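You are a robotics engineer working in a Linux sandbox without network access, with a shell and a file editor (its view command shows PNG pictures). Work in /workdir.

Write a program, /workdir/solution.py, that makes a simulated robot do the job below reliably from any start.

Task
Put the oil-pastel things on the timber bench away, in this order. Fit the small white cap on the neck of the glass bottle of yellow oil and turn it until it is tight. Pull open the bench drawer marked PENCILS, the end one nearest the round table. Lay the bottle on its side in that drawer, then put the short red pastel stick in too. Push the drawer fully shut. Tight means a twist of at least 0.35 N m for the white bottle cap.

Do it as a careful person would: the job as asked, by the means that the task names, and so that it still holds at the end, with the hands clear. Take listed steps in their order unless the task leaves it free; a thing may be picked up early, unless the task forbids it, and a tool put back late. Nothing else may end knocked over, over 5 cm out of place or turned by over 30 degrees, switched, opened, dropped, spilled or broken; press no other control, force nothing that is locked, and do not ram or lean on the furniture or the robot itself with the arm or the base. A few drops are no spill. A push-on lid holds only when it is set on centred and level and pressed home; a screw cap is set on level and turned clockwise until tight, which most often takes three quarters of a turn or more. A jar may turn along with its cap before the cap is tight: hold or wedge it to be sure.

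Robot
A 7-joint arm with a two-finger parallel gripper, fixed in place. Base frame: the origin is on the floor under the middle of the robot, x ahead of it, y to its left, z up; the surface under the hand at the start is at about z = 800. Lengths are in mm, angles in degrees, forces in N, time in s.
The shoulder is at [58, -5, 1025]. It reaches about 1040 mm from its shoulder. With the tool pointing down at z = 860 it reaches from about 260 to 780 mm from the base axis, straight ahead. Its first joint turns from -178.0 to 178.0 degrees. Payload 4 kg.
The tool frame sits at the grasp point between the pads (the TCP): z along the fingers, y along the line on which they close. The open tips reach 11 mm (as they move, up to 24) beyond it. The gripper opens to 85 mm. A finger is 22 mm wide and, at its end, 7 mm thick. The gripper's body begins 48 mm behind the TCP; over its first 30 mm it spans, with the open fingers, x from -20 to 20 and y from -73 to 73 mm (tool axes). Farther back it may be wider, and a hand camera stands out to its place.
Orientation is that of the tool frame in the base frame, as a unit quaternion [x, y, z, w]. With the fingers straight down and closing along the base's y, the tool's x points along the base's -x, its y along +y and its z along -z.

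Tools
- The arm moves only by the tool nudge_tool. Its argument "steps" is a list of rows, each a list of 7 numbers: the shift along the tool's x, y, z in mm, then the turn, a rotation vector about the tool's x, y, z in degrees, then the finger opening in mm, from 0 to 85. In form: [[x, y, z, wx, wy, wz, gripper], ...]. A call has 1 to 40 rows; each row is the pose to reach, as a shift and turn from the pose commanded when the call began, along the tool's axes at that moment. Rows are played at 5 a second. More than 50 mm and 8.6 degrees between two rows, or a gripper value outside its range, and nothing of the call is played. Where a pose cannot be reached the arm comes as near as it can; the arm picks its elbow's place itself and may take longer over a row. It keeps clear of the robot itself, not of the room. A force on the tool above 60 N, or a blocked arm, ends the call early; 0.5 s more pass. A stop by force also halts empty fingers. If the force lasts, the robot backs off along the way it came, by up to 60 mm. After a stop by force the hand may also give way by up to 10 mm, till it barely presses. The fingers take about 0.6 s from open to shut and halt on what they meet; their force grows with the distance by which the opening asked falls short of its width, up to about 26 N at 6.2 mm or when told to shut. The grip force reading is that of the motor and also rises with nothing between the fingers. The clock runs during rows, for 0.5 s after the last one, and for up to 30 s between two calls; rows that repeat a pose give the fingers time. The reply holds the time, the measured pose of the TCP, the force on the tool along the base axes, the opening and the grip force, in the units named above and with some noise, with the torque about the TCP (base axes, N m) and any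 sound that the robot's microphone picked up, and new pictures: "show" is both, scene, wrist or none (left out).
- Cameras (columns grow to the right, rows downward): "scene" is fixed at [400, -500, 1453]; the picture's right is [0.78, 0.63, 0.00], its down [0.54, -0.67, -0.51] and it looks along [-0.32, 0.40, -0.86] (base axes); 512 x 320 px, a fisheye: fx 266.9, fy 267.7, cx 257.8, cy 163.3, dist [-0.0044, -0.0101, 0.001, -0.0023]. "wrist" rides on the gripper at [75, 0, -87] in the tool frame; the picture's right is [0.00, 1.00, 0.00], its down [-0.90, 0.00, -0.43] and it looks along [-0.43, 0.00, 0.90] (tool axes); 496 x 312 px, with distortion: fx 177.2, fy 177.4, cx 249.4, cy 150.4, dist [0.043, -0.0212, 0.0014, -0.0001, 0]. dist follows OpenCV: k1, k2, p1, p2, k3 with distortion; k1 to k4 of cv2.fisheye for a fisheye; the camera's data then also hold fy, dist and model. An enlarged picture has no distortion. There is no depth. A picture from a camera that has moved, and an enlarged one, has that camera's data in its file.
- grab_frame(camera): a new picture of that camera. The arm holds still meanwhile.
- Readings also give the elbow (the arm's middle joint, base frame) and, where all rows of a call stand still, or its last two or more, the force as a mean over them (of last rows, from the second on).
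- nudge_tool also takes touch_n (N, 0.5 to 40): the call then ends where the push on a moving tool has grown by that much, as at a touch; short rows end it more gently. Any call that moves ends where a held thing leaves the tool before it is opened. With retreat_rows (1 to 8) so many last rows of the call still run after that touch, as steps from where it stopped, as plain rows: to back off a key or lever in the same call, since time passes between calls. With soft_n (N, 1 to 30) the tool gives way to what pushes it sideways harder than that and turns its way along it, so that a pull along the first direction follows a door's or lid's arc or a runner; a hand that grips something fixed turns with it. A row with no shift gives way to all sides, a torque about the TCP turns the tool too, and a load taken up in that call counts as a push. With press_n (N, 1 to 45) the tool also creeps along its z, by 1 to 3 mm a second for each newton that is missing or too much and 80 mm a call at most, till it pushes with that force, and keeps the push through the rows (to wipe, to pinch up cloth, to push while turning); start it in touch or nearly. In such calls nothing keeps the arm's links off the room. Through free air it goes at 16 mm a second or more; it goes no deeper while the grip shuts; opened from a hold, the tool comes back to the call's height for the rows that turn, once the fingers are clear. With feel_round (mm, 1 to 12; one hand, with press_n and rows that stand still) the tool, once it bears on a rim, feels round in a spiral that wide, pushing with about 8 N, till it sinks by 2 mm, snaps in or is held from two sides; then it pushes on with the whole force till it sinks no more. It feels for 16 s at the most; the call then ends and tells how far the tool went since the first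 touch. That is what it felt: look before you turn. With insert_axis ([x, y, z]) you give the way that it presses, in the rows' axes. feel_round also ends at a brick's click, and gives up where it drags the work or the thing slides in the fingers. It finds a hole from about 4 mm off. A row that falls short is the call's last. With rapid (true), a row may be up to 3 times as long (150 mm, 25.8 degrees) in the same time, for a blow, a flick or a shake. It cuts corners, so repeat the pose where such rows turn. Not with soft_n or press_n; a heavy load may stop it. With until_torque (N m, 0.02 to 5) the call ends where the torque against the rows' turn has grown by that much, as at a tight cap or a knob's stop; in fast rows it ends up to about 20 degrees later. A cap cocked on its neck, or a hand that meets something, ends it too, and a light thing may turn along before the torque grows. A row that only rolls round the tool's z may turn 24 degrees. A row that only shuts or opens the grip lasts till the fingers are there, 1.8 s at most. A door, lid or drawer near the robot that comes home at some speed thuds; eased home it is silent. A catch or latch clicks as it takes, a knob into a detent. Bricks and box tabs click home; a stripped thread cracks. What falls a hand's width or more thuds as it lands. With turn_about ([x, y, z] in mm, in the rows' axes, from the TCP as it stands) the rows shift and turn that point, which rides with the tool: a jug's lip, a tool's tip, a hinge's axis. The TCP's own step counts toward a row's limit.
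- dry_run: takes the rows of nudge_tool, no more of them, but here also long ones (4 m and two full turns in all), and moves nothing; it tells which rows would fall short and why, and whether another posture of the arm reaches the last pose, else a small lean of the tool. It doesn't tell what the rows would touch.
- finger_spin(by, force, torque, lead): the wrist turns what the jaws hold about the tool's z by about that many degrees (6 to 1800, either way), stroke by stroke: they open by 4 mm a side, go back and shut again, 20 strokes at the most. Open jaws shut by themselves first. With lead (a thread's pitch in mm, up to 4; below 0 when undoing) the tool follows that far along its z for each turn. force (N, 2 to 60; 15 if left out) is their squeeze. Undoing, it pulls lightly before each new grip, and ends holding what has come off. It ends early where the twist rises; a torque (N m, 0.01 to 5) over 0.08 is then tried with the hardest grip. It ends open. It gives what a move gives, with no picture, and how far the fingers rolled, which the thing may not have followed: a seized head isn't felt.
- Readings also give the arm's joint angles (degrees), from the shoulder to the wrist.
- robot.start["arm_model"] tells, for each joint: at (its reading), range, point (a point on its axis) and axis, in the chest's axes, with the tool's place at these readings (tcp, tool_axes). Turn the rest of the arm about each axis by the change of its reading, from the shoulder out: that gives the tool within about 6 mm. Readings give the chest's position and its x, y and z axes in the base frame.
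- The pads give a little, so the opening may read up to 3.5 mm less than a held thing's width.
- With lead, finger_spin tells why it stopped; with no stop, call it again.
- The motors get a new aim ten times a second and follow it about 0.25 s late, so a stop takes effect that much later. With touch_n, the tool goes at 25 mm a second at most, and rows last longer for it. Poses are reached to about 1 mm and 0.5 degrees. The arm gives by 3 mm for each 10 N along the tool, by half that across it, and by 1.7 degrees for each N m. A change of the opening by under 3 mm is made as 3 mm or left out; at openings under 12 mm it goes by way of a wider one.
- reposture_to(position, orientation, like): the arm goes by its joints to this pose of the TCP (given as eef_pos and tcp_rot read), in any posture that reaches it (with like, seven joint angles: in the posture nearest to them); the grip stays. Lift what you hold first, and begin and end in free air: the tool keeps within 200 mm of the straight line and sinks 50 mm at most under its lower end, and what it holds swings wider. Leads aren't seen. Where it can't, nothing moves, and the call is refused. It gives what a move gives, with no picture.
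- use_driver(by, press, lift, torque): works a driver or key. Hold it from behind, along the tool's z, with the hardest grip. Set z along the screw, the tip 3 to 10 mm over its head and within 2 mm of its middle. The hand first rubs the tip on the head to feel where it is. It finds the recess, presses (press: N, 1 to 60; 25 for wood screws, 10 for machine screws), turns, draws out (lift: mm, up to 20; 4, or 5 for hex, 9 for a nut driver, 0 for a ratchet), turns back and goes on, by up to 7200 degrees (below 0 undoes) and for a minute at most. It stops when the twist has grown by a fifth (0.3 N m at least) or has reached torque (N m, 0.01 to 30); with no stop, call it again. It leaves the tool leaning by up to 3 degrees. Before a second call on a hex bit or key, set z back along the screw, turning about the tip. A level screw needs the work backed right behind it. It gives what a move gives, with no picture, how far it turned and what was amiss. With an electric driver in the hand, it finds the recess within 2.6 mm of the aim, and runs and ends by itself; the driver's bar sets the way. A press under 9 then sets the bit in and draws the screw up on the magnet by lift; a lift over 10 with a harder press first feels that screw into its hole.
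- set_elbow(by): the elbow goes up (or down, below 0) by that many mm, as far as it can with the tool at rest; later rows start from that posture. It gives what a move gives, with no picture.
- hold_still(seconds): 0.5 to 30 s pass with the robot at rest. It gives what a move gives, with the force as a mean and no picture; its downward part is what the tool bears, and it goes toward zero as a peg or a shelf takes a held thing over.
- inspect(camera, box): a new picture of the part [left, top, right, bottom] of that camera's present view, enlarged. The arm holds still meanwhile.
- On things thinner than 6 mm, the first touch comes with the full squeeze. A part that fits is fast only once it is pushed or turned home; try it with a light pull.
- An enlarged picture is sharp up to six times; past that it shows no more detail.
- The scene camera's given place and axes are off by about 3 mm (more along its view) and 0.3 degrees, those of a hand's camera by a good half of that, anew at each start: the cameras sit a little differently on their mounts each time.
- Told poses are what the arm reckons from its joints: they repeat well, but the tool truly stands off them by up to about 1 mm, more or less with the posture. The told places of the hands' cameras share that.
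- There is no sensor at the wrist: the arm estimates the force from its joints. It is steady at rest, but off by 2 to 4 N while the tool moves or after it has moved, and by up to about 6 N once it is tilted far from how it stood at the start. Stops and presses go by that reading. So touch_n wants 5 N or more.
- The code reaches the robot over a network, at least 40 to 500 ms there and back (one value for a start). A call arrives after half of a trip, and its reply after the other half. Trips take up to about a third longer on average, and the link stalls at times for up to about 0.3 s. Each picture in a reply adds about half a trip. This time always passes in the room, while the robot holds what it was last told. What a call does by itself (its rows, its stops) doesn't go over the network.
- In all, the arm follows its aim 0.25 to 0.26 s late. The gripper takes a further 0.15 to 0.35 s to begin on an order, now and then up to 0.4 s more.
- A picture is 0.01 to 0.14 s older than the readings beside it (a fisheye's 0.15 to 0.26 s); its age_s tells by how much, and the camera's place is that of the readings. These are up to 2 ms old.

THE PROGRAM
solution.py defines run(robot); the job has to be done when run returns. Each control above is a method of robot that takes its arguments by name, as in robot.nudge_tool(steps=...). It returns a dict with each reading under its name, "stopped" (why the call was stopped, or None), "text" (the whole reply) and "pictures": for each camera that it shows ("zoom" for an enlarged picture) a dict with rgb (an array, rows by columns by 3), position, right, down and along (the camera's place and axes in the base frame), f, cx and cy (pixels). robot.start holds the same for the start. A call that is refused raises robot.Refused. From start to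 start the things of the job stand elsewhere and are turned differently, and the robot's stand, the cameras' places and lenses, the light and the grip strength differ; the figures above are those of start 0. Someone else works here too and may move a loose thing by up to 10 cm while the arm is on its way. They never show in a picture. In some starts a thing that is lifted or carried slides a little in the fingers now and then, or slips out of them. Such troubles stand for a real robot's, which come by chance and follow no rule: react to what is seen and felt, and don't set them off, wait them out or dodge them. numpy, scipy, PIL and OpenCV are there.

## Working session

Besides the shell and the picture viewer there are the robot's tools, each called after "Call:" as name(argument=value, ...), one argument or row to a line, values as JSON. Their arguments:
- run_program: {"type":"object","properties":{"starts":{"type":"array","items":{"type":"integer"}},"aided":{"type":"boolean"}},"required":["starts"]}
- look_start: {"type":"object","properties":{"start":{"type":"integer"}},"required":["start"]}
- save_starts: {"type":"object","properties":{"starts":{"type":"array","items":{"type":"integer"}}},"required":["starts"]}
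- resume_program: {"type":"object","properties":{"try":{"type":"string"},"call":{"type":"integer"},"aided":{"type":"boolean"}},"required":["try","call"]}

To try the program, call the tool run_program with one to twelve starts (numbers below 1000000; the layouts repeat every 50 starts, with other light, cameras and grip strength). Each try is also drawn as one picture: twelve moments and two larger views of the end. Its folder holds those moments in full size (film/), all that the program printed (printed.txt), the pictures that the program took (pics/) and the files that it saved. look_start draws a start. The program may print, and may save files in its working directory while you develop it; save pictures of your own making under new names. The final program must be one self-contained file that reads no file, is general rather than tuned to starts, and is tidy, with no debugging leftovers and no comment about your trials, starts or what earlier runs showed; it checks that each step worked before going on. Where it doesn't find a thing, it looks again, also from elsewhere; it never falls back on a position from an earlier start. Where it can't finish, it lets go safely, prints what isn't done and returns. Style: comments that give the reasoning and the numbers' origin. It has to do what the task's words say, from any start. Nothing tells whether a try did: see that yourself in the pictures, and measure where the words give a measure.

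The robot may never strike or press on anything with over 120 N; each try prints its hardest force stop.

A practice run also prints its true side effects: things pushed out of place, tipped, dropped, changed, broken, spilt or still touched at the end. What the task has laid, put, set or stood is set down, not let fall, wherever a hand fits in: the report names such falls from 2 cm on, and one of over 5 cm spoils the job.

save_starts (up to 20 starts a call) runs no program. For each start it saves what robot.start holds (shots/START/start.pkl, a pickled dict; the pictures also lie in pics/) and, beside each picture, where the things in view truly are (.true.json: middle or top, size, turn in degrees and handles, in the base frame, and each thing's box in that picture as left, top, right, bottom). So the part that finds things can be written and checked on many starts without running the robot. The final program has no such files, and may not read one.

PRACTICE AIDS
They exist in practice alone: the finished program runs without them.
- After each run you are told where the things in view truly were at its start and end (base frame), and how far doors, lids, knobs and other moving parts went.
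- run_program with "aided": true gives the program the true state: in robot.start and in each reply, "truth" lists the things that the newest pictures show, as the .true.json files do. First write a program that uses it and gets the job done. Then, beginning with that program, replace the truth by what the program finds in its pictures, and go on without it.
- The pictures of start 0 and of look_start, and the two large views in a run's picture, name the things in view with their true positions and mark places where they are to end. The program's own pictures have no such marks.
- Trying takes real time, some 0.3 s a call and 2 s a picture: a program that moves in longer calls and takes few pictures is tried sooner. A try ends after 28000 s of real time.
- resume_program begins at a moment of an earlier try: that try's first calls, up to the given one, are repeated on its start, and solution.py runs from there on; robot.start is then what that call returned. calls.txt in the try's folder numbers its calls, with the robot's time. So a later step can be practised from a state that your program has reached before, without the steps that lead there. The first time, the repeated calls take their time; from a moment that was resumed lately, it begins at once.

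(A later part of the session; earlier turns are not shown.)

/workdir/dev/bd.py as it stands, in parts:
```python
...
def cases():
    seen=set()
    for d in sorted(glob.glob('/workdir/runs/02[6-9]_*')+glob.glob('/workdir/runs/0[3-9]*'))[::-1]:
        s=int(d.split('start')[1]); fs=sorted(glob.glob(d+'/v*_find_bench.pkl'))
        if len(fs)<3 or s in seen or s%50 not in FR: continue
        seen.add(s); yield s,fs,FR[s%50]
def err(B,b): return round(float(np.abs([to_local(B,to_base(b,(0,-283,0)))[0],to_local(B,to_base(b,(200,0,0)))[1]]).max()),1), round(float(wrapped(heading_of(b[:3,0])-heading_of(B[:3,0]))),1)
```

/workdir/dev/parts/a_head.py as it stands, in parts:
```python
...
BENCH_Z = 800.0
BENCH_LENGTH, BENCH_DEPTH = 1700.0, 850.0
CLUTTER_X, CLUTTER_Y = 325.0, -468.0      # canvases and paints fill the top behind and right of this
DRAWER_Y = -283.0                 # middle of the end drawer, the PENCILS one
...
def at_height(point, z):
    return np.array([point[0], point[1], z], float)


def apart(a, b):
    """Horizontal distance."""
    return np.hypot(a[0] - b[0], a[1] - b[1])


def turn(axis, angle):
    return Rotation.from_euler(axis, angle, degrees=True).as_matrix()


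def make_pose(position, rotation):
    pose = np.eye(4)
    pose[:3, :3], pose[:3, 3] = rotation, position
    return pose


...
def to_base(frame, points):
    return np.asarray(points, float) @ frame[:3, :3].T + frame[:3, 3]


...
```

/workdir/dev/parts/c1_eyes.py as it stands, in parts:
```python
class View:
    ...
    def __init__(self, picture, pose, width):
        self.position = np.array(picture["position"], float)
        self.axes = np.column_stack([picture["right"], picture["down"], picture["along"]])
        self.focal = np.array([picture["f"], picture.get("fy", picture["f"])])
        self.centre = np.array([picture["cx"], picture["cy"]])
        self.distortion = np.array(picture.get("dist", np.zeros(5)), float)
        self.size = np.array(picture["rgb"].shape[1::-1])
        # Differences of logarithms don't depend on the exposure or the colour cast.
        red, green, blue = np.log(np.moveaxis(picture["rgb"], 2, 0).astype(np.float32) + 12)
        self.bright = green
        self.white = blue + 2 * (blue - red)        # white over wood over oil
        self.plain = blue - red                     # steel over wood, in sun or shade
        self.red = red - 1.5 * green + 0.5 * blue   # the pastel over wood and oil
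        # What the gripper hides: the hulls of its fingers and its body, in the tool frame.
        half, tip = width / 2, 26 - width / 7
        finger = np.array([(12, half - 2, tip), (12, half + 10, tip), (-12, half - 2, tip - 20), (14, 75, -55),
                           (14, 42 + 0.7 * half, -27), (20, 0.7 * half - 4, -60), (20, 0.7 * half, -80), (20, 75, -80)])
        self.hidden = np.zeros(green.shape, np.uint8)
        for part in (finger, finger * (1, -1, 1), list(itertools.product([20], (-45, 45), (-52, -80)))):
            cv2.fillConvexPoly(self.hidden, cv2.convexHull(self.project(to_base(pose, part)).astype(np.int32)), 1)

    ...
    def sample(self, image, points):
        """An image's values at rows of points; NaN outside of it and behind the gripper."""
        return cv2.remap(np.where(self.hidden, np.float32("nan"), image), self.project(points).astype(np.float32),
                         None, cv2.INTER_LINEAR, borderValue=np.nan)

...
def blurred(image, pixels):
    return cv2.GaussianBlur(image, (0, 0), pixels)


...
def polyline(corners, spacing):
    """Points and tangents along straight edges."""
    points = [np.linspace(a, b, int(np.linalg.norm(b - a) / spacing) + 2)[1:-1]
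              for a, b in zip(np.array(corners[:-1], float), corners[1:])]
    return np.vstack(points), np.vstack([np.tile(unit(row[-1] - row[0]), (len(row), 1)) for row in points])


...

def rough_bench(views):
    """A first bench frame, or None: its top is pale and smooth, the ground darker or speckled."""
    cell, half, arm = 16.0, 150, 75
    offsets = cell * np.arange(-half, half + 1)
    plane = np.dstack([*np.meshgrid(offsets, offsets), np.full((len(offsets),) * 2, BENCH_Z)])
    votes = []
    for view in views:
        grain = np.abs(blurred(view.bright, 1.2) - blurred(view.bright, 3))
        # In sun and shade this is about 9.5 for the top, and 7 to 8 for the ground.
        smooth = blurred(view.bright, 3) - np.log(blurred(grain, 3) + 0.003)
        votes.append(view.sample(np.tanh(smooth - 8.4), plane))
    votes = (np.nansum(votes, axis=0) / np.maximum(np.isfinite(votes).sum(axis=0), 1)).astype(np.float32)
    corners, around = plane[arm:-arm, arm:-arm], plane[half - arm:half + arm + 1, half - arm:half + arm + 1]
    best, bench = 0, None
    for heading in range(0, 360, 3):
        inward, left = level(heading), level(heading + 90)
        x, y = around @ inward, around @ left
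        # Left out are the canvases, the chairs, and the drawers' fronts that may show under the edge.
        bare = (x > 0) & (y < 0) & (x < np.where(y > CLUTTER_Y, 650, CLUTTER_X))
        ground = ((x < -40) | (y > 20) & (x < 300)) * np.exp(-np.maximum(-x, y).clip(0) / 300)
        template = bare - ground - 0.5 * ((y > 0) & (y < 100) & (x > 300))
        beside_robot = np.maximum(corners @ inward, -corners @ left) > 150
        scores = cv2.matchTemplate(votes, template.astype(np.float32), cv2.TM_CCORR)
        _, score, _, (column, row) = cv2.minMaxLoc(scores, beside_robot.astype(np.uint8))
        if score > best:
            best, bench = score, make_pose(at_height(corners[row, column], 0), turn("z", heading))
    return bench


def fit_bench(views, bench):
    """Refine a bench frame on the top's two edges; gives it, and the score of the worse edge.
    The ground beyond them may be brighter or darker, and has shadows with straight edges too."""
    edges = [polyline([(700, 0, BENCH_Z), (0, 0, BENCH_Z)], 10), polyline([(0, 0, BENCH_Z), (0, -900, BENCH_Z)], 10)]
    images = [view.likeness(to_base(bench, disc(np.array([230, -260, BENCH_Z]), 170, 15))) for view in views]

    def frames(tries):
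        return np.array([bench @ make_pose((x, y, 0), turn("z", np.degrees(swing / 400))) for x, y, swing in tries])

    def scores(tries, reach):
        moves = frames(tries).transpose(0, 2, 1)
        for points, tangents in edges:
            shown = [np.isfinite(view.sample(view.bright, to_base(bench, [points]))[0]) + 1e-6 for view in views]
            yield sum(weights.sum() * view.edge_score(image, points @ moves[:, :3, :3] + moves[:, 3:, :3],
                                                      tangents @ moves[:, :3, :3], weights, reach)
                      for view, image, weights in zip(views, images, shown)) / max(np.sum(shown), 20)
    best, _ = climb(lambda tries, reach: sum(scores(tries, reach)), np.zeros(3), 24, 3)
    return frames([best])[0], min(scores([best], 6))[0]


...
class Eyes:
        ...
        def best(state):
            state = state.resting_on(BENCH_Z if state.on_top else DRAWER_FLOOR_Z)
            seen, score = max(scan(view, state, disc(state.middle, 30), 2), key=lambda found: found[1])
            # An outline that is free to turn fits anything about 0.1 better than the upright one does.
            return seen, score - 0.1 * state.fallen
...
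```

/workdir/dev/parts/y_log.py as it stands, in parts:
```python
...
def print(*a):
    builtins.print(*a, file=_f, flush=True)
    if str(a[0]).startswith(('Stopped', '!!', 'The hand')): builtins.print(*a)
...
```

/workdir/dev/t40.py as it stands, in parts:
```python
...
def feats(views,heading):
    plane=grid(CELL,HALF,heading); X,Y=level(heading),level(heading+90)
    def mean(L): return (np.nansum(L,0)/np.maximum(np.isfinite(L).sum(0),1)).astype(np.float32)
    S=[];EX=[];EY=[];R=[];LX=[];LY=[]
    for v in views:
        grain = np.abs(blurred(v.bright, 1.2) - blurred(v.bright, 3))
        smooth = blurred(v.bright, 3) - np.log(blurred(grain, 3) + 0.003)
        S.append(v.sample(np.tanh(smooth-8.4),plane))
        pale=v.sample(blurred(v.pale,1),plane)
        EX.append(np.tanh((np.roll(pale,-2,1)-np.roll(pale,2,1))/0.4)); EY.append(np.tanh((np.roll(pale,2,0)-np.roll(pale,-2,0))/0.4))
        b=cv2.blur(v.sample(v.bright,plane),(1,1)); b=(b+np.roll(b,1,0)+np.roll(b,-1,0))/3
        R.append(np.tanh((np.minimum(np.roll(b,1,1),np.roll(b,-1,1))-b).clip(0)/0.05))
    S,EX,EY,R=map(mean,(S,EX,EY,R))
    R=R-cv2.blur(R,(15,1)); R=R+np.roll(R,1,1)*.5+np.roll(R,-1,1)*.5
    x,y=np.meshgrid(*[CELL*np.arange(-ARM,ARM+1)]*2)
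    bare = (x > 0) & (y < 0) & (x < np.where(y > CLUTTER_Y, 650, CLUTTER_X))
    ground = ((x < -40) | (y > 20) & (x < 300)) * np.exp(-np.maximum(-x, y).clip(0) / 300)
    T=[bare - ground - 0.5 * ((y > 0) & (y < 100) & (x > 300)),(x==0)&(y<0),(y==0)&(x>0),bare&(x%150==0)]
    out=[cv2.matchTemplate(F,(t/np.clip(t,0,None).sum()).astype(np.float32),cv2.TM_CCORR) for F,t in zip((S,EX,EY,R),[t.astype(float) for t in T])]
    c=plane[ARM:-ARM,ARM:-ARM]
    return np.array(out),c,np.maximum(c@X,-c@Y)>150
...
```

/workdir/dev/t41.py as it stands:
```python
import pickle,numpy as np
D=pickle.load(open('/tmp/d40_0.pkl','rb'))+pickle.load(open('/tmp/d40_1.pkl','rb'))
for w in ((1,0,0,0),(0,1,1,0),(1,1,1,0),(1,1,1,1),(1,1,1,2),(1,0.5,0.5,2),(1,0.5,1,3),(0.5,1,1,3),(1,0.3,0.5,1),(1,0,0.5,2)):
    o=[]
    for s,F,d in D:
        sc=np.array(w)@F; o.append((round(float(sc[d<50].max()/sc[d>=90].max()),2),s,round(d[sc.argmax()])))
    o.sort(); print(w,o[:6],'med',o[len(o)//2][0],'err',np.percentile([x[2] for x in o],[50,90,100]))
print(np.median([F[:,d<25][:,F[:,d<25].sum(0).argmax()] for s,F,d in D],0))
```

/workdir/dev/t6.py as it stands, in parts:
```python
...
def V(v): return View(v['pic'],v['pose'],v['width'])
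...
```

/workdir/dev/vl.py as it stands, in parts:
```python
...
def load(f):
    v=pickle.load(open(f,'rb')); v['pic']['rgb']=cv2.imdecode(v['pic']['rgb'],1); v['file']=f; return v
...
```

```bash
cd /workdir; cat dev/parts/b_plan.py dev/parts/c0_thing.py; cat dev/t6.py | head -40; nproc
```

```text
# ---------------------------------------------------------------- planning

# The robot's own stand, measured in pictures.  The arm doesn't avoid it by
# itself, and the plate is as high as the drawer.
PLATE = box(np.eye(4), (-88, -132, 700), (162, 215, 740))
STAND = [PLATE,
         rod((0, 0, 0), (0, 0, 700), 75),                 # pedestal
         rod((-55, 165, 740), (-55, 165, 1500), 25),      # camera mast
         rod((-50, 165, 1545), (-10, 150, 1545), 65)]     # its head

WRIST_BEHIND_TCP = 309.5          # from robot.start["arm_model"]
WRIST_REACH = (255.0, 727.0)      # from the shoulder, with the elbow 4+ deg off its ends

# Spheres that cover the hand, but for the finger tips, which are meant to come
# close to things: x, y, z in the tool frame, radius, and y's share of the opening.
HAND = np.array([(0, 0, -250, 48, 0), (0, 0, -200, 46, 0), (0, 0, -155, 44, 0), (0, 0, -112, 42, 0),
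                 (0, 0, -76, 30, 0), (80, 0, -98, 22, 0), (55, 0, -120, 20, 0)]      # .. camera, bracket
                + [(x, side * y, z, radius, side * share) for side in (-1, 1) for x, y, z, radius, share in
                   ((56, 28, -160, 26, 0), (0, 41, -72, 22, 0.125), (0, 18, -40, 17, 0.425), (0, 4, -10, 12, 0.5))])

# A chain of poses joined by straight moves, and the fingers' widest opening on it.
Plan = namedtuple("Plan", "poses opening cost note", defaults=(0.0, None))


def chains_of(plans):
    """The plans' poses as one array; each chain rests at its end until all are equally long."""
    length = max(2, *(len(plan.poses) for plan in plans))
    return np.array([plan.poses + plan.poses[-1:] * (length - len(plan.poses)) for plan in plans])


class Planner:
    """The arm's kinematics, and the choice of a way and a posture for a move."""

    def __init__(self, start):
        model = start["arm_model"]
        chest = make_pose(start["chest position"], np.array(start["chest axes"]).T)
        self.zero = np.array(model["at"])
        self.low, self.high = np.array(model["range"], float).T
        self.points = to_base(chest, model["point"])
        self.axes = unit(np.array(model["axis"]) @ chest[:3, :3].T)
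        self.tool = chest @ make_pose(model["tcp"], np.array(model["tool_axes"]).T)
        self.shoulder = at_height(self.points[0], self.points[1][2])
        self.column = rod(at_height(self.shoulder, 740), self.shoulder, 65)

    def forward(self, joints):
        """Tool poses, and the joints' points and axes, for many postures at once."""
        angles = np.radians(joints - self.zero)[..., None, None]
        moved = np.tile(np.eye(4), (len(joints), 1, 1))
        points, axes = np.empty((2, len(joints), 7, 3))
        for j, (point, axis) in enumerate(zip(self.points, self.axes)):
            rotation = moved[:, :3, :3]
            points[:, j], axes[:, j] = rotation @ point + moved[:, :3, 3], rotation @ axis
            skew = np.cross(np.eye(3), axis)
            rotation = rotation @ (np.eye(3) + np.sin(angles[:, j]) * skew
                                   + (1 - np.cos(angles[:, j])) * (skew @ skew))
            moved[:, :3, :3], moved[:, :3, 3] = rotation, points[:, j] - rotation @ point
        return moved @ self.tool, points, axes

    def solve(self, targets, joints, rounds):
        """Least-motion inverse kinematics, which is how the arm itself follows
        rows.  Gives the joints and the error left (1 degree counts as 5 mm)."""
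        lever = 300.0
        for left in range(rounds, -1, -1):
            poses, points, axes = self.forward(joints)
            twist = Rotation.from_matrix(targets[:, :3, :3] @ poses[:, :3, :3].transpose(0, 2, 1))
            error = np.hstack([targets[:, :3, 3] - poses[:, :3, 3], lever * twist.as_rotvec()])
            if left == 0 or np.abs(error).max() < 0.3:
                return joints, np.linalg.norm(error, axis=1)
            rates = np.concatenate([np.cross(axes, poses[:, None, :3, 3] - points), lever * axes], axis=2)
            damped = rates.transpose(0, 2, 1) @ rates + 100 * np.eye(6)
            step = np.degrees(rates @ np.linalg.solve(damped, error[..., None]))[..., 0]
            joints = joints + step * np.minimum(1, 25 / (np.abs(step).max(axis=1, keepdims=True) + 1e-9))

    def hand_clearance(self, poses, obstacles, opening):
        local = HAND[:, :3] + np.multiply.outer(opening, np.outer(HAND[:, 4], (0, 1, 0)))
        centres = local @ np.swapaxes(poses[..., :3, :3], -1, -2) + poses[..., None, :3, 3]
        return (distance_from(obstacles + STAND + [self.column], centres) - HAND[:, 3]).min(axis=-1)

    def clearance(self, joints, obstacles, opening):
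        """The least gap that the arm leaves.  Its links, some 45 mm in radius,
        count as thicker because their place is only predicted."""
        poses, points, _ = self.forward(joints)
        shoulder, elbow, wrist = points[:, 1, None], points[:, 3, None], points[:, 5, None]
        upper = shoulder + np.linspace(0.3, 1, 8)[:, None] * (elbow - shoulder)
        fore = elbow + np.linspace(0.2, 1, 5)[:, None] * (wrist - elbow)
        links = distance_from(obstacles + STAND, np.concatenate([upper, fore], axis=1)).min(axis=1)
        links = np.minimum(links, self.column(fore).min(axis=1))
        return np.minimum(links - 72, self.hand_clearance(poses, obstacles, opening))

    def joint_room(self, joints):
        return np.minimum(joints - self.low, self.high - joints).min(axis=-1)

    def within_reach(self, poses):
        wrists = poses[..., :3, 3] - WRIST_BEHIND_TCP * poses[..., :3, 2]
        reach = np.linalg.norm(wrists - self.shoulder, axis=-1)
        return (reach > WRIST_REACH[0]) & (reach < WRIST_REACH[1])

    def sift(self, plans, obstacles):
        """The plans, cheapest first, that pass a quick test of their single poses, the arm's links aside."""
        if not plans:
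            return []
        poses, openings = chains_of(plans), np.array([[plan.opening] for plan in plans])
        fit = self.within_reach(poses) & (self.hand_clearance(poses, obstacles, openings) > 4)
        return sorted(itertools.compress(plans, fit.all(axis=1)), key=lambda plan: plan.cost)

    def postures(self, targets):
        """Postures for each pose: seven places of the elbow, the wrist bent either way."""
        swings = np.tile([0.0, -15, 15, -32, 32, -50, 50], len(targets))
        owner = np.repeat(np.arange(len(targets)), 7)
        wrists = targets[owner, :3, 3] - WRIST_BEHIND_TCP * targets[owner, :3, 2] - self.shoulder
        seeds = np.tile([0.0, 45, 0, 80, 0, 60, 0], (len(owner), 1))
        seeds[:, 0], seeds[:, 2] = heading_of(wrists.T) + swings, 2 * swings
        joints, error = self.solve(targets[owner], seeds, 40)
        flipped = joints * [1, 1, 1, 1, 1, -1, 1] + [0, 0, 0, 0, 180, 0, 180]
        joints = wrapped(np.vstack([joints, flipped]))
        good = (np.tile(error, 2) < 1) & (self.joint_room(joints) > 3)
        return joints[good], np.tile(owner, 2)[good]

    def choose(self, plans, obstacles, now):
        """The best of some plans and the posture to begin it in, or None.

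        Each plan is played through from each posture, and is rated by the least
        room that it leaves to obstacles and to the joints' ends.
        """
        plans = self.sift(plans, obstacles)
        for first in range(0, min(len(plans), 800), 100):
            batch = plans[first:first + 100]
            chains = chains_of(batch)
            openings, costs = np.array([(plan.opening, plan.cost) for plan in batch]).T
            starts, owner = self.postures(chains[:, 0])
            room = self.play(chains[owner], starts, obstacles, openings[owner])
            if (room > 0).any():
                effort = 0.02 * np.abs(starts - now).max(axis=1) + 0.04 * np.abs(starts[:, 2])
                best = np.argmax(np.where(room > 0, room - effort - costs[owner], -np.inf))
                return batch[owner[best]], starts[best]
        return None

    def play(self, chains, joints, obstacles, openings):
        """The least room along each chain, up to 25; 0 where it can't be followed."""
        room, joints = np.full(len(chains), 25.0), joints.copy()
        for leg in range(chains.shape[1] - 1):
            begin, end = chains[:, leg], chains[:, leg + 1]
            shift = end[:, :3, 3] - begin[:, :3, 3]
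            twist = Rotation.from_matrix(end[:, :3, :3] @ begin[:, :3, :3].transpose(0, 2, 1)).as_rotvec()
            steps = 1 + int(max(np.linalg.norm(shift, axis=1).max(initial=0) / 35,
                                np.degrees(np.linalg.norm(twist, axis=1).max(initial=0)) / 12))
            for part in np.linspace(0, 1, steps + 1)[1:]:
                live = np.flatnonzero(room > 0)
                if not len(live):
                    return room
                targets = begin[live]
                targets[:, :3, 3] += part * shift[live]
                targets[:, :3, :3] = Rotation.from_rotvec(part * twist[live]).as_matrix() @ targets[:, :3, :3]
                reached, error = self.solve(targets, joints[live], 4)
                here = np.minimum(self.clearance(reached, obstacles, openings[live]) - 3,
                                  2 * (self.joint_room(reached) - 5))
                # A leap of the joints means a singular posture on the way.
                smooth = (error < 2) & (np.abs(reached - joints[live]).max(axis=1) < 35)
                room[live], joints[live] = np.where(smooth, np.minimum(room[live], here), 0), reached
        return room

    def route(self, now, goal, obstacles, opening):
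        """Postures to pass from now to goal: straight if that is clear, else by one more."""
        need = min(15, self.clearance(np.array([now, goal]), obstacles, opening).min() - 3)

        def clear(a, b):
            steps = np.linspace(a, b, 2 + int(np.abs(b - a).max() / 4))
            return self.clearance(steps, obstacles, opening).min() >= need
        if clear(now, goal):
            return [goal]
        random = np.random.default_rng(0)
        spread = random.normal(size=(600, 7)) * random.uniform(5, 50, size=(600, 1))
        vias = np.clip((now + goal) / 2 + spread, self.low + 8, self.high - 8)
        vias = vias[self.clearance(vias, obstacles, opening) > need + 10]
        for via in sorted(vias, key=lambda q: np.linalg.norm(q - now) + np.linalg.norm(q - goal)):
            if clear(now, via) and clear(via, goal):
                return [via, goal]
        raise Stuck("the arm has no clear way")


# ---------------------------------------------------------------- moving

class Hand:
    """The robot's calls, in terms of base-frame poses."""

    def __init__(self, robot):
        self.robot = robot
        self.planner = Planner(robot.start)
        self.reading = robot.start
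        self.opening = 85.0
        self.trail = []               # while something is carried: the poses since it was taken

    @property
    def pose(self):
        return make_pose(self.reading["eef_pos"], Rotation.from_quat(self.reading["tcp_rot"]).as_matrix())

    @property
    def position(self):
        return np.array(self.reading["eef_pos"])

    @property
    def joints(self):
        return np.array(self.reading["joint angles"])

    @property
    def width(self):
        return self.reading["grip_width"]

    def play(self, rows, **options):
        """Play rows of shift and turn; tells whether they ran to their end."""
        steps = [[*map(float, row), float(self.opening)] for row in rows]
        width = self.width
        self.reading = self.robot.nudge_tool(steps=steps, **options)
        if self.trail and (self.width < width - 5 or "left the tool" in str(self.reading["stopped"])):
            raise Slipped()
        return not self.reading["stopped"]

    def row_to(self, target):
        relative = np.linalg.inv(self.pose) @ target
        return np.r_[relative[:3, 3], Rotation.from_matrix(relative[:3, :3]).as_rotvec(degrees=True)]

    def move(self, target, speed=200.0, spin=40.0, **options):
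        """Go straight to a pose, easing in and out; speeds are the peaks, per second."""
        whole = self.row_to(target)
        # Rows come 5 a second; a cosine ramp peaks at pi / 2 times its mean speed.
        count = 1 + int(5 * np.pi / 2 * max(np.linalg.norm(whole[:3]) / speed, np.linalg.norm(whole[3:]) / spin))
        if count > 40:
            half_turn = Rotation.from_rotvec(whole[3:] / 2, degrees=True).as_matrix()
            halfway = self.pose @ make_pose(whole[:3] / 2, half_turn)
            return self.move(halfway, speed, spin, **options) and self.move(target, speed, spin, **options)
        return self.play(np.outer((1 - np.cos(np.pi * np.arange(1, count + 1) / count)) / 2, whole), **options)

    def go(self, *targets, within=4.0, **options):
        """Moves through free air, which have to arrive.  A move ends some 1 mm off,
        differently each time, and more after a push; then it is made again."""
        for target in targets:
            for _ in range(4):
                # An arm that sags under a new load may pass for blocked, so it goes on once more, by touch.
                if not self.move(target, **options) and not self.move(target, 60, touch_n=15):
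                    raise Slipped() if self.trail else Stuck("the arm was stopped on its way")
                miss = np.linalg.norm(self.position - target[:3, 3])
                if miss < within:
                    break
            if miss > 12:
                raise Stuck("the arm didn't get where it was sent")
            if self.trail:
                self.trail.append(target)

    def settle(self, target):
        self.go(target, within=0.9)

    def press(self, force, rows=6):
        self.play(np.zeros((rows, 6)), press_n=force)

    def turn_step(self, angle, shift=(0, 0, 0), rows=5, **options):
        """Roll a little with the fingers pointing down, and shift early on the way.
        Gives the horizontal force on the hand, x and y, and the torque against the roll."""
        parts = np.arange(1, rows + 1) / rows
        self.play(np.hstack([np.outer(np.minimum(1, 2 * parts), shift @ self.pose[:3, :3]),
                             np.outer(parts, (0, 0, angle))]), **options)
        return np.r_[self.reading["force"][:2], self.reading["moment"][2]]

    def twist(self, angle, speed, **options):
        """Roll about the fingers, clockwise as seen from behind them."""
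        count = int(np.ceil(5 * abs(angle) / speed))
        return self.play(np.outer(np.arange(1, count + 1) / count, [0, 0, 0, 0, 0, angle]), **options)

    def feel(self, target, force=6.0, speed=20.0):
        """Creep toward a pose; tells whether something was touched on the way."""
        whole = self.row_to(target)
        count = min(40, 1 + int(5 * np.linalg.norm(whole[:3]) / speed))
        return not self.play(np.outer(np.arange(1, count + 1) / count, whole), touch_n=force)

    def grip(self, opening):
        """Open or shut the fingers and wait for them; gives their width."""
        self.opening, self.trail = opening, []
        self.play(np.zeros((3, 6)))
        return self.width

    def travel(self, goal, obstacles):
        """Go by the joints to a posture."""
        for posture in self.planner.route(self.joints, goal, obstacles, self.opening):
            self.reposture(posture)

    def reposture(self, goal, splits=4):
        """The robot picks another, unchecked way when the tool would stray far
        from the straight line or sink, so such moves are made in halves."""
        if np.abs(goal - self.joints).max() < 1:
            return
        poses = self.planner.forward(np.linspace(self.joints, goal, 15))[0]
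        path = poses[:, :3, 3]
        strays = np.linalg.norm(path - np.linspace(path[0], path[-1], 15), axis=1).max() > 140
        sinks = path[:, 2].min() < min(path[0, 2], path[-1, 2]) - 35
        if not (strays or sinks) or not splits:
            try:
                self.reading = self.robot.reposture_to(
                    position=path[-1].tolist(), like=goal.tolist(),
                    orientation=Rotation.from_matrix(poses[-1, :3, :3]).as_quat().tolist())
            except self.robot.Refused:
                if not splits:
                    raise Stuck("the arm found no way to its next posture")
            else:
                if self.reading["stopped"]:
                    raise Stuck("the arm was stopped on its way")
                return
        self.reposture((self.joints + goal) / 2, splits - 1)
        self.reposture(goal, splits - 1)


# ---------------------------------------------------------------- seeing

CAMERA_IN_TOOL = np.array([75.0, 0.0, -87.0])


class Thing(namedtuple("Thing", "name middle heading lying capped inverted", defaults=(0.0, False, False, False))):
    """A loose thing; the heading of one that lies is that from its foot to its top."""

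    @property
    def radius(self):
        return {"cap": CAP_RADIUS, "bottle": BOTTLE_RADIUS, "pastel": PASTEL_WIDTH / 2}[self.name]

    @property
    def length(self):
        bottle = CAPPED_HEIGHT if self.capped else BOTTLE_HEIGHT
        return {"cap": CAP_HEIGHT, "bottle": bottle, "pastel": PASTEL_LENGTH}[self.name]

    @property
    def floor(self):
        """The height of what it rests on."""
        return self.middle[2] - (self.radius if self.lying else self.length / 2)

    @property
    def on_top(self):
        """On the bench, not in the drawer."""
        return self.middle[2] > BENCH_Z

    @property
    def fallen(self):
        """On the bench, but not on its foot."""
        return self.on_top and self.name != "pastel" and (self.lying or self.inverted)

    @property
    def footprint(self):
        return max(self.length / 2, self.radius) if self.lying else self.radius

    def ends(self):
        """The ends of a rod of the thing's radius that about covers it."""
        half = max(self.length / 2 - self.radius / 2, 1) * (level(self.heading) if self.lying else UP)
        return self.middle - half, self.middle + half

    def resting_on(self, floor):
        return self._replace(middle=self.middle + (floor - self.floor) * UP)

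    def shift_by(self, shifts):
        """Its middles and headings after rows of x, y and a third number: how far
        it rises if it stands, and how far its end swings if it lies."""
        return (self.middle + shifts * (1, 1, not self.lying),
                self.heading + np.degrees(shifts[..., 2] / self.footprint) * self.lying)

    def shifted(self, shift):
        middle, heading = self.shift_by(shift)
        return self._replace(middle=middle, heading=heading)

    def turn_to(self, other):
        if not self.lying:
            return 0.0
        return wrapped(other.heading - self.heading, 360 if self.name == "bottle" else 180)

    def change_to(self, other):
        """How far it has moved at the most, to lie as the other does."""
        if (other.lying, other.inverted) != (self.lying, self.inverted):
            return np.inf
        return np.linalg.norm(other.middle - self.middle) + np.radians(abs(self.turn_to(other))) * self.footprint

    def carry_along(self, pose, other):
        """A pose that is to the other as the given one is to this."""
        rotation = turn("z", self.turn_to(other))
        return make_pose(other.middle + rotation @ (pose[:3, 3] - self.middle), rotation @ pose[:3, :3])
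from vv import *
g=ns('a_head','b_plan','c0_thing','c1_eyes'); globals().update({k:v for k,v in g.items() if not k.startswith('__')})
def V(v): return View(v['pic'],v['pose'],v['width'])
def draw(w,rgb,pts,tan):
    im=cv2.resize(rgb,None,fx=2,fy=2,interpolation=cv2.INTER_CUBIC)
    a=w.project(pts)*2+0.5; b=w.project(pts+1.0*unit(np.cross(tan,pts-w.position)))*2+0.5
    for p,q in zip(a,b):
        cv2.circle(im,tuple(np.round(p).astype(int)),1,(255,0,0),-1); cv2.circle(im,tuple(np.round(q).astype(int)),0,(0,0,255),-1)
    return im
RUNS=[d.split('/')[-1] for d in sorted(glob.glob('/workdir/runs/015_*')+glob.glob('/workdir/runs/02[45]_*'))]
NAMES = {"bottle": "linseed oil bottle", "cap": "white bottle cap", "pastel": "dark red pastel"}
def true_thing(v,name):
    t=v['truth'].get(NAMES[name]); capped=v['capped']
    if t is None: return None
    c=np.array(t['centre'],float)
    if name=='pastel': return Thing(name,c,t['yaw']+90,True)
    if name=='bottle' and t['tilt']>60:
        k=np.array(v['truth'][NAMES['cap']]['centre'])-c; h=heading_of(k)
        return Thing(name,c+2*level(h),h,True,capped)
    if name=='bottle': return Thing(name,at_height(c,800+(147 if capped else 143)/2),capped=capped)
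    return Thing(name,c)
2
```

```bash
cd /workdir/dev; sed -i 's/b=cv2.blur(v.sample(v.bright,plane),(1,1));/b=v.sample(v.bright,plane);/' t40.py; (time python t40.py 0) 2>&1 | tail -4 & (python t40.py 1 2>&1 | tail -3); wait; python t41.py
```

```text
real	3m39.494s
user	3m21.808s
sys	0m11.386s
(1, 0, 0, 0) [(0.84, 8, 283), (0.84, 289, 1602), (0.91, 166, 258), (1.02, 167, 37), (1.02, 206, 49), (1.02, 221, 53)] med 1.07 err [  31.5   52.  1602. ]
(0, 1, 1, 0) [(0.67, 159, 472), (0.72, 209, 477), (0.84, 284, 76), (0.87, 8, 482), (0.88, 134, 240), (0.89, 166, 478)] med 1.26 err [   7.   144.7 2481. ]
(1, 1, 1, 0) [(0.94, 8, 482), (0.95, 159, 472), (0.95, 166, 478), (1.0, 209, 21), (1.02, 284, 61), (1.05, 139, 10)] med 1.3 err [  7.   16.9 482. ]
(1, 1, 1, 1) [(0.96, 159, 472), (0.96, 209, 477), (0.97, 8, 297), (1.02, 166, 7), (1.05, 139, 7), (1.06, 284, 76)] med 1.33 err [  5.   11.9 477. ]
(1, 1, 1, 2) [(0.96, 159, 472), (0.98, 209, 477), (1.01, 134, 45), (1.04, 8, 7), (1.06, 166, 7), (1.08, 167, 3)] med 1.3 err [  5.   9. 477.]
(1, 0.5, 0.5, 2) [(1.03, 134, 5), (1.06, 8, 7), (1.07, 166, 7), (1.09, 159, 6), (1.09, 167, 3), (1.11, 217, 7)] med 1.23 err [ 5.  9. 18.]
(1, 0.5, 1, 3) [(1.04, 134, 5), (1.11, 159, 6), (1.11, 167, 3), (1.12, 8, 7), (1.13, 209, 12), (1.15, 166, 7)] med 1.3 err [ 5.  9. 18.]
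(0.5, 1, 1, 3) [(0.87, 134, 150), (0.88, 159, 472), (0.91, 209, 477), (1.03, 287, 9), (1.04, 188, 3), (1.06, 167, 3)] med 1.31 err [  5.   9. 477.]
(1, 0.3, 0.5, 1) [(1.03, 8, 7), (1.06, 166, 7), (1.07, 134, 5), (1.12, 167, 3), (1.14, 217, 7), (1.15, 17, 7)] med 1.26 err [ 5.  9. 18.]
(1, 0, 0.5, 2) [(1.08, 7, 8), (1.1, 128, 7), (1.1, 286, 9), (1.11, 8, 7), (1.11, 289, 12), (1.12, 206, 11)] med 1.23 err [ 6.  10.9 18. ]
[0.93774736 0.6826387  0.5245973  0.2642951 ]
```

```bash
cd /workdir/dev; cat > t42.py <<'E'
import pickle,numpy as np,itertools
D=pickle.load(open('/tmp/d40_0.pkl','rb'))+pickle.load(open('/tmp/d40_1.pkl','rb'))
R=[]
for w in itertools.product([1],(0,0.25,0.5),(0,0.5,1),(1,2,3,4)):
    o=[]
    for s,F,d in D:
        sc=np.array(w)@F; o.append((round(float(sc[d<50].max()/sc[d>=90].max()),2),s,round(d[sc.argmax()])))
    o.sort(); R.append((o[0][0],w,o[:4],o[len(o)//2][0],np.percentile([x[2] for x in o],[50,90,100]).round()))
for r in sorted(R,key=lambda r:-r[0]): print(*r[1:])
E
python t42.py
```

```text
(1, 0.25, 1, 1) [(1.13, 134, 5), (1.14, 8, 7), (1.14, 162, 18), (1.14, 166, 7)] 1.32 [ 5.  9. 18.]
(1, 0.25, 1, 2) [(1.12, 134, 5), (1.13, 167, 3), (1.14, 7, 8), (1.14, 8, 7)] 1.31 [ 5.  9. 18.]
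(1, 0, 0.5, 1) [(1.1, 8, 7), (1.12, 223, 11), (1.13, 128, 7), (1.13, 166, 7)] 1.26 [ 6. 10. 18.]
(1, 0, 1, 1) [(1.1, 203, 6), (1.11, 128, 3), (1.12, 7, 8), (1.12, 286, 9)] 1.24 [ 5.  9. 18.]
(1, 0.25, 0.5, 3) [(1.09, 8, 7), (1.1, 217, 7), (1.11, 7, 8), (1.11, 167, 3)] 1.22 [ 5. 10. 18.]
(1, 0.25, 1, 3) [(1.09, 7, 8), (1.11, 134, 5), (1.12, 128, 3), (1.12, 167, 3)] 1.27 [ 5.  9. 18.]
(1, 0, 0.5, 2) [(1.08, 7, 8), (1.1, 128, 7), (1.1, 286, 9), (1.11, 8, 7)] 1.23 [ 6. 11. 18.]
(1, 0.25, 0.5, 2) [(1.08, 8, 7), (1.11, 166, 7), (1.12, 167, 3), (1.12, 217, 7)] 1.24 [ 6. 11. 18.]
(1, 0.5, 1, 1) [(1.08, 8, 7), (1.08, 134, 45), (1.09, 166, 7), (1.11, 209, 12)] 1.36 [ 5.  9. 45.]
(1, 0, 1, 2) [(1.06, 7, 8), (1.07, 286, 9), (1.08, 128, 3), (1.1, 177, 4)] 1.24 [ 5.  9. 18.]
(1, 0.25, 0.5, 4) [(1.06, 7, 8), (1.09, 217, 7), (1.1, 6, 5), (1.1, 8, 7)] 1.21 [ 6. 10. 18.]
(1, 0.25, 0.5, 1) [(1.05, 8, 7), (1.07, 166, 7), (1.11, 134, 5), (1.13, 167, 3)] 1.26 [ 6.  9. 18.]
(1, 0.25, 1, 4) [(1.05, 7, 8), (1.09, 286, 9), (1.1, 128, 3), (1.11, 134, 5)] 1.25 [ 5.  9. 18.]
(1, 0.5, 0.5, 3) [(1.05, 134, 0), (1.07, 8, 7), (1.08, 159, 6), (1.09, 167, 3)] 1.21 [ 5.  9. 18.]
(1, 0.5, 0.5, 4) [(1.05, 134, 0), (1.08, 8, 7), (1.08, 159, 6), (1.08, 167, 3)] 1.19 [ 5. 10. 18.]
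(1, 0.5, 1, 4) [(1.05, 134, 5), (1.1, 167, 3), (1.11, 7, 8), (1.11, 159, 6)] 1.28 [ 5.  9. 18.]
(1, 0.5, 1, 2) [(1.04, 134, 5), (1.11, 8, 7), (1.11, 167, 3), (1.12, 159, 6)] 1.34 [ 5.  9. 18.]
(1, 0.5, 1, 3) [(1.04, 134, 5), (1.11, 159, 6), (1.11, 167, 3), (1.12, 8, 7)] 1.3 [ 5.  9. 18.]
(1, 0, 0.5, 3) [(1.03, 7, 8), (1.06, 286, 9), (1.08, 128, 7), (1.08, 289, 12)] 1.21 [ 5. 11. 18.]
(1, 0.5, 0.5, 2) [(1.03, 134, 5), (1.06, 8, 7), (1.07, 166, 7), (1.09, 159, 6)] 1.23 [ 5.  9. 18.]
(1, 0, 0, 2) [(1.02, 135, 26), (1.02, 188, 47), (1.02, 206, 39), (1.02, 217, 32)] 1.09 [13. 26. 47.]
(1, 0, 1, 3) [(1.02, 7, 8), (1.04, 286, 9), (1.07, 128, 3), (1.07, 177, 4)] 1.22 [ 5.  9. 18.]
(1, 0.25, 0, 2) [(1.02, 8, 17), (1.02, 135, 26), (1.02, 188, 42), (1.02, 217, 27)] 1.08 [13. 26. 42.]
(1, 0, 0, 3) [(1.01, 135, 26), (1.01, 188, 47), (1.01, 217, 32), (1.02, 2, 11)] 1.08 [12. 26. 47.]
(1, 0.25, 0, 3) [(1.01, 135, 26), (1.02, 185, 26), (1.02, 188, 47), (1.02, 217, 27)] 1.08 [12. 25. 47.]
(1, 0.25, 0, 4) [(1.01, 135, 26), (1.01, 188, 47), (1.01, 217, 27), (1.01, 285, 26)] 1.07 [10. 25. 47.]
(1, 0, 0, 1) [(0.99, 8, 257), (1.02, 206, 39), (1.02, 217, 32), (1.03, 6, 35)] 1.09 [ 15.  27. 257.]
(1, 0, 0, 4) [(0.99, 7, 150), (1.01, 135, 26), (1.01, 188, 77), (1.01, 217, 32)] 1.08 [ 11.  26. 150.]
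(1, 0, 0.5, 4) [(0.99, 7, 150), (1.03, 286, 9), (1.05, 289, 12), (1.07, 128, 7)] 1.19 [  5.  11. 150.]
(1, 0, 1, 4) [(0.99, 7, 150), (1.02, 286, 9), (1.05, 128, 3), (1.06, 177, 3)] 1.2 [  5.  10. 150.]
(1, 0.5, 0.5, 1) [(0.99, 8, 297), (1.03, 166, 7), (1.04, 134, 45), (1.09, 159, 6)] 1.24 [  6.  11. 297.]
(1, 0.5, 0, 2) [(0.98, 8, 267), (0.98, 134, 152), (1.0, 159, 22), (1.02, 135, 26)] 1.07 [ 12.  26. 267.]
(1, 0.5, 0, 3) [(0.98, 159, 572), (1.01, 135, 26), (1.02, 167, 3), (1.02, 185, 26)] 1.07 [ 10.  26. 572.]
(1, 0.5, 0, 4) [(0.96, 159, 572), (1.01, 135, 26), (1.01, 188, 47), (1.01, 217, 22)] 1.07 [ 10.  22. 572.]
(1, 0.25, 0, 1) [(0.94, 8, 267), (0.99, 166, 233), (1.02, 135, 26), (1.02, 217, 32)] 1.08 [ 16.  27. 267.]
(1, 0.5, 0, 1) [(0.9, 8, 277), (0.96, 166, 233), (0.97, 134, 150), (1.01, 167, 8)] 1.08 [ 14.  27. 277.]
```

```bash
cd /workdir/dev; python - <<'E'
import re
p='parts/c1_eyes.py'; s=open(p).read()
a=s.index('def rough_bench(views):'); b=s.index('def fit_bench(views, bench):')
new='''def square(cell, half):
    """A grid of points round the origin, as high as the bench top; x grows with the column, y with the row."""
    offsets = cell * np.arange(-half, half + 1)
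    return np.dstack([*np.meshgrid(offsets, offsets), np.full((len(offsets),) * 2, BENCH_Z)])


def blend(layers):
    """Their mean, where any has a value, and else 0."""
    return (np.nansum(layers, axis=0) / np.maximum(np.isfinite(layers).sum(axis=0), 1)).astype(np.float32)


def across_planks(views):
    """The heading, one way or the other, along which thin dark lines follow each other a plank apart."""
    cell, half = 3.0, 450
    dark = blend([view.sample(np.tanh((blurred(view.bright, 2) - view.bright) / 0.05), square(cell, half))
                  for view in views])

    def comb(heading):
        lines = cv2.warpAffine(dark, cv2.getRotationMatrix2D((half, half), heading, 1), dark.shape).sum(axis=0)[1:]
        thin = (lines - np.maximum(np.roll(lines, 2), np.roll(lines, -2))).clip(0)
        folded = thin.reshape(-1, round(PLANK / cell)).sum(axis=0)
        return np.max(2 * folded + np.roll(folded, 1) + np.roll(folded, -1))
    return max(np.arange(0, 180, 0.5), key=comb)


def bench_cues(view, plane):
    """For a grid of 5 mm along the bench's axes: where it looks like the top, like its end, and like a seam."""
    grain = np.abs(blurred(view.bright, 1.2) - blurred(view.bright, 3))
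    # In sun and shade this is about 9.5 for the top, and 7 to 8 for darker or speckled ground.
    smooth = view.sample(blurred(view.bright, 3) - np.log(blurred(grain, 3) + 0.003), plane)
    pale = view.sample(blurred(view.pale, 1), plane)
    bright = view.sample(view.bright, plane)
    bright = (np.roll(bright, 1, 0) + bright + np.roll(bright, -1, 0)) / 3
    groove = np.minimum(np.roll(bright, 1, 1), np.roll(bright, -1, 1)) - bright
    return np.tanh([smooth - 8.4, (np.roll(pale, 2, 0) - np.roll(pale, -2, 0)) / 0.4, groove.clip(0) / 0.05])


def rough_bench(views):
    """A first bench frame.  Sun and shade can fake any one cue, so it is laid where all three agree best."""
    arm = 180
    x, y, _ = np.moveaxis(square(5.0, arm), 2, 0)
    # Left out are the canvases, the chairs, and the drawers' fronts that may show under the edge.
    bare = (x > 0) & (y < 0) & (x < np.where(y > CLUTTER_Y, 650, CLUTTER_X))
    ground = ((x < -40) | (y > 20) & (x < 300)) * np.exp(-np.maximum(-x, y).clip(0) / 300)
    templates = [bare - ground - 0.5 * ((y > 0) & (y < 100) & (x > 300)), (y == 0) & (x > 0), bare & (x % PLANK == 0)]
    grid = square(5.0, 420)
    corners = grid[arm:-arm, arm:-arm]
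    beside_robot = np.maximum(corners[..., 0], -corners[..., 1]) > 150
    found = []
    for heading in across_planks(views) + np.array([0, 180]):
        axes = turn("z", heading)
        top, end, seams = blend([bench_cues(view, grid @ axes.T) for view in views])
        seams = cv2.blur(2 * (seams - cv2.blur(seams, (15, 1))), (3, 1))
        scores = sum(cv2.matchTemplate(cue, np.float32(template / template[template > 0].sum()), cv2.TM_CCORR)
                     for cue, template in zip((top, end, seams), templates))
        _, score, _, (column, row) = cv2.minMaxLoc(scores, beside_robot.astype(np.uint8))
        found.append((score, make_pose(at_height(axes @ corners[row, column], 0), axes)))
    return max(found, key=lambda pair: pair[0])[1]


def seam_score(view, bench):
    """How well the first two seams show where a bench frame has them, give or take a few mm; from -1 to 1."""
    lines = [polyline([(x, -20, BENCH_Z), (x, -460, BENCH_Z)], 4)[0] for x in np.arange(-12, 13, 2.0)]
    scores = []
    for x in PLANK, 2 * PLANK:
        bright = view.sample(view.bright, to_base(bench, np.add(lines, (x, 0, 0))))
        groove = np.minimum(bright[:-4], bright[4:]) - bright[2:-2]
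        scores.append(blend(groove.T / (np.abs(groove.T) + 0.05)).max())
    return np.mean(scores)


'''
s=s[:a]+new+s[b:]
s=s.replace('''        self.red = red - 1.5''','''        self.pale = green + 6 * np.minimum(green - red, -0.03)      # the bench top over darker or redder ground
        self.red = red - 1.5''')
open(p,'w').write(s)
p='parts/a_head.py'; s=open(p).read()
s=s.replace('''CLUTTER_X, CLUTTER_Y =''','''PLANK = 150.0                     # from the front edge on, the top has a dark seam every so often
CLUTTER_X, CLUTTER_Y =''')
open(p,'w').write(s)
E
cat > t43.py <<'E'
from bd import *
import sys,time
out=[]
for s,fs,B in list(cases())[int(sys.argv[1])::2]:
    vs=[load(f) for f in fs]; views=[V(v) for v in vs[:3]]
    t=time.time(); r=rough_bench(views); t=time.time()-t
    f,sc=fit_bench(views,r)
    chk=[V(v) for v in vs[3:] if v['bench'] is not None][:1]
    row=[s,err(B,r),err(B,f),round(sc,2)]
    if chk:
        f2,sc2=fit_bench(chk,f); rng=np.random.default_rng(s)
        fake=[seam_score(chk[0],B@make_pose((*rng.uniform(-100,100,2),0),turn('z',rng.choice([3,-3,10,-10,30,90])))) for _ in range(30)]+[seam_score(chk[0],B@make_pose((x,0,0),np.eye(3))) for x in range(25,126,10)]
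        row+=[err(B,f2),round(sc2,2),round(seam_score(chk[0],f2),2),round(max(fake),2)]
    out.append(row+[round(t,1)])
pickle.dump(out,open(f'/tmp/d43_{sys.argv[1]}.pkl','wb'))
E
(time python t43.py 0) 2>&1 | tail -6 & (python t43.py 1 2>&1 | tail -3); wait
cat > t44.py <<'E'
import pickle,numpy as np
D=pickle.load(open('/tmp/d43_0.pkl','rb'))+pickle.load(open('/tmp/d43_1.pkl','rb'))
D=[d for d in D if len(d)>6]; print(len(D))
for name,k in (('rough',lambda d:-d[1][0]),('fit',lambda d:-d[2][0]),('check',lambda d:-d[4][0]),('edge',lambda d:d[5]),('seam',lambda d:d[6]),('fake',lambda d:-d[7])):
    print(name,'median',abs(np.median([k(d) for d in D])))
    for d in sorted(D,key=k)[:6]: print('  ',*d)
E
python t44.py
```

```text
real	4m5.836s
user	3m49.977s
sys	0m9.324s
122
rough median 5.55
   162 (18.0, 0.0) (25.7, -2.6) 0.17 (2.1, 0.0) 0.49 0.53 -0.07 3.6
   202 (13.7, -0.0) (2.5, 0.2) 0.76 (3.3, -0.0) 0.68 0.46 -0.01 3.1
   166 (12.3, 0.0) (9.7, -0.2) 0.69 (6.3, 0.0) 0.71 0.65 0.01 3.9
   289 (11.7, 0.0) (8.7, 0.0) 0.29 (4.1, 0.2) 0.48 0.68 0.21 3.8
   12 (11.7, -0.5) (6.3, -0.1) 0.48 (4.8, -0.1) 0.69 0.57 0.01 3.8
   231 (11.5, 0.0) (8.5, 0.0) 0.62 (8.1, 0.2) 0.78 0.6 0.15 3.6
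fit median 3.4
   162 (18.0, 0.0) (25.7, -2.6) 0.17 (2.1, 0.0) 0.49 0.53 -0.07 3.6
   134 (4.8, 0.0) (18.4, 0.0) 0.21 (1.9, 0.2) 0.67 0.57 -0.06 4.0
   216 (2.3, 0.0) (11.2, 0.0) 0.51 (2.6, 0.2) 0.64 0.32 -0.08 3.5
   166 (12.3, 0.0) (9.7, -0.2) 0.69 (6.3, 0.0) 0.71 0.65 0.01 3.9
   289 (11.7, 0.0) (8.7, 0.0) 0.29 (4.1, 0.2) 0.48 0.68 0.21 3.8
   287 (8.6, 0.0) (8.6, 0.4) 0.47 (7.1, 0.4) 0.59 0.43 -0.03 3.9
check median 3.5
   116 (6.8, 0.0) (6.8, 0.0) 0.72 (8.3, 0.0) 0.8 0.67 0.02 3.9
   214 (6.7, 0.0) (4.8, 0.2) 0.53 (8.2, 0.0) 0.82 0.77 0.14 4.1
   231 (11.5, 0.0) (8.5, 0.0) 0.62 (8.1, 0.2) 0.78 0.6 0.15 3.6
   288 (8.9, 0.0) (7.4, 0.0) 0.78 (7.4, 0.0) 0.77 0.64 0.08 3.9
   287 (8.6, 0.0) (8.6, 0.4) 0.47 (7.1, 0.4) 0.59 0.43 -0.03 3.9
   18 (7.5, 0.0) (6.7, 0.4) 0.55 (7.1, 0.2) 0.52 0.56 -0.01 4.0
edge median 0.76
   284 (5.4, 0.0) (3.2, 0.2) 0.29 (1.0, -0.2) 0.3 0.65 0.05 3.8
   179 (1.0, -0.0) (7.0, -0.2) 0.35 (5.5, 0.2) 0.31 0.59 0.0 3.8
   289 (11.7, 0.0) (8.7, 0.0) 0.29 (4.1, 0.2) 0.48 0.68 0.21 3.8
   8 (7.4, 0.0) (7.5, -0.6) 0.56 (3.6, -0.2) 0.48 0.61 -0.05 3.7
   162 (18.0, 0.0) (25.7, -2.6) 0.17 (2.1, 0.0) 0.49 0.53 -0.07 3.6
   188 (1.6, 0.5) (2.0, 0.3) 0.67 (2.5, 0.1) 0.5 0.53 0.03 3.3
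seam median 0.6
   216 (2.3, 0.0) (11.2, 0.0) 0.51 (2.6, 0.2) 0.64 0.32 -0.08 3.5
   155 (8.9, 0.0) (3.9, -0.2) 0.61 (1.7, -0.2) 0.79 0.32 -0.06 3.7
   201 (3.2, 0.0) (1.7, 0.0) 0.68 (2.1, -0.2) 0.77 0.36 0.01 3.7
   151 (5.8, -0.5) (2.1, 0.1) 0.65 (3.6, -0.3) 0.77 0.37 0.0 3.9
   138 (9.9, 0.5) (4.7, 0.3) 0.77 (4.7, 0.3) 0.81 0.37 -0.0 4.0
   402665 (5.4, 0.0) (5.3, 0.6) 0.18 (1.6, -0.6) 0.56 0.37 -0.03 3.9
fake median 0.02
   181 (3.5, 0.0) (2.1, 0.2) 0.77 (4.0, 0.0) 0.77 0.74 0.37 3.7
   189 (7.0, 0.0) (5.5, 0.0) 0.77 (4.0, 0.0) 0.79 0.55 0.31 3.3
   163 (6.0, 0.0) (3.9, -0.2) 0.51 (2.4, -0.2) 0.79 0.7 0.3 3.7
   139 (6.7, 0.0) (6.0, 0.2) 0.73 (3.7, 0.0) 0.81 0.67 0.23 3.6
   289 (11.7, 0.0) (8.7, 0.0) 0.29 (4.1, 0.2) 0.48 0.68 0.21 3.8
   231 (11.5, 0.0) (8.5, 0.0) 0.62 (8.1, 0.2) 0.78 0.6 0.15 3.6
```

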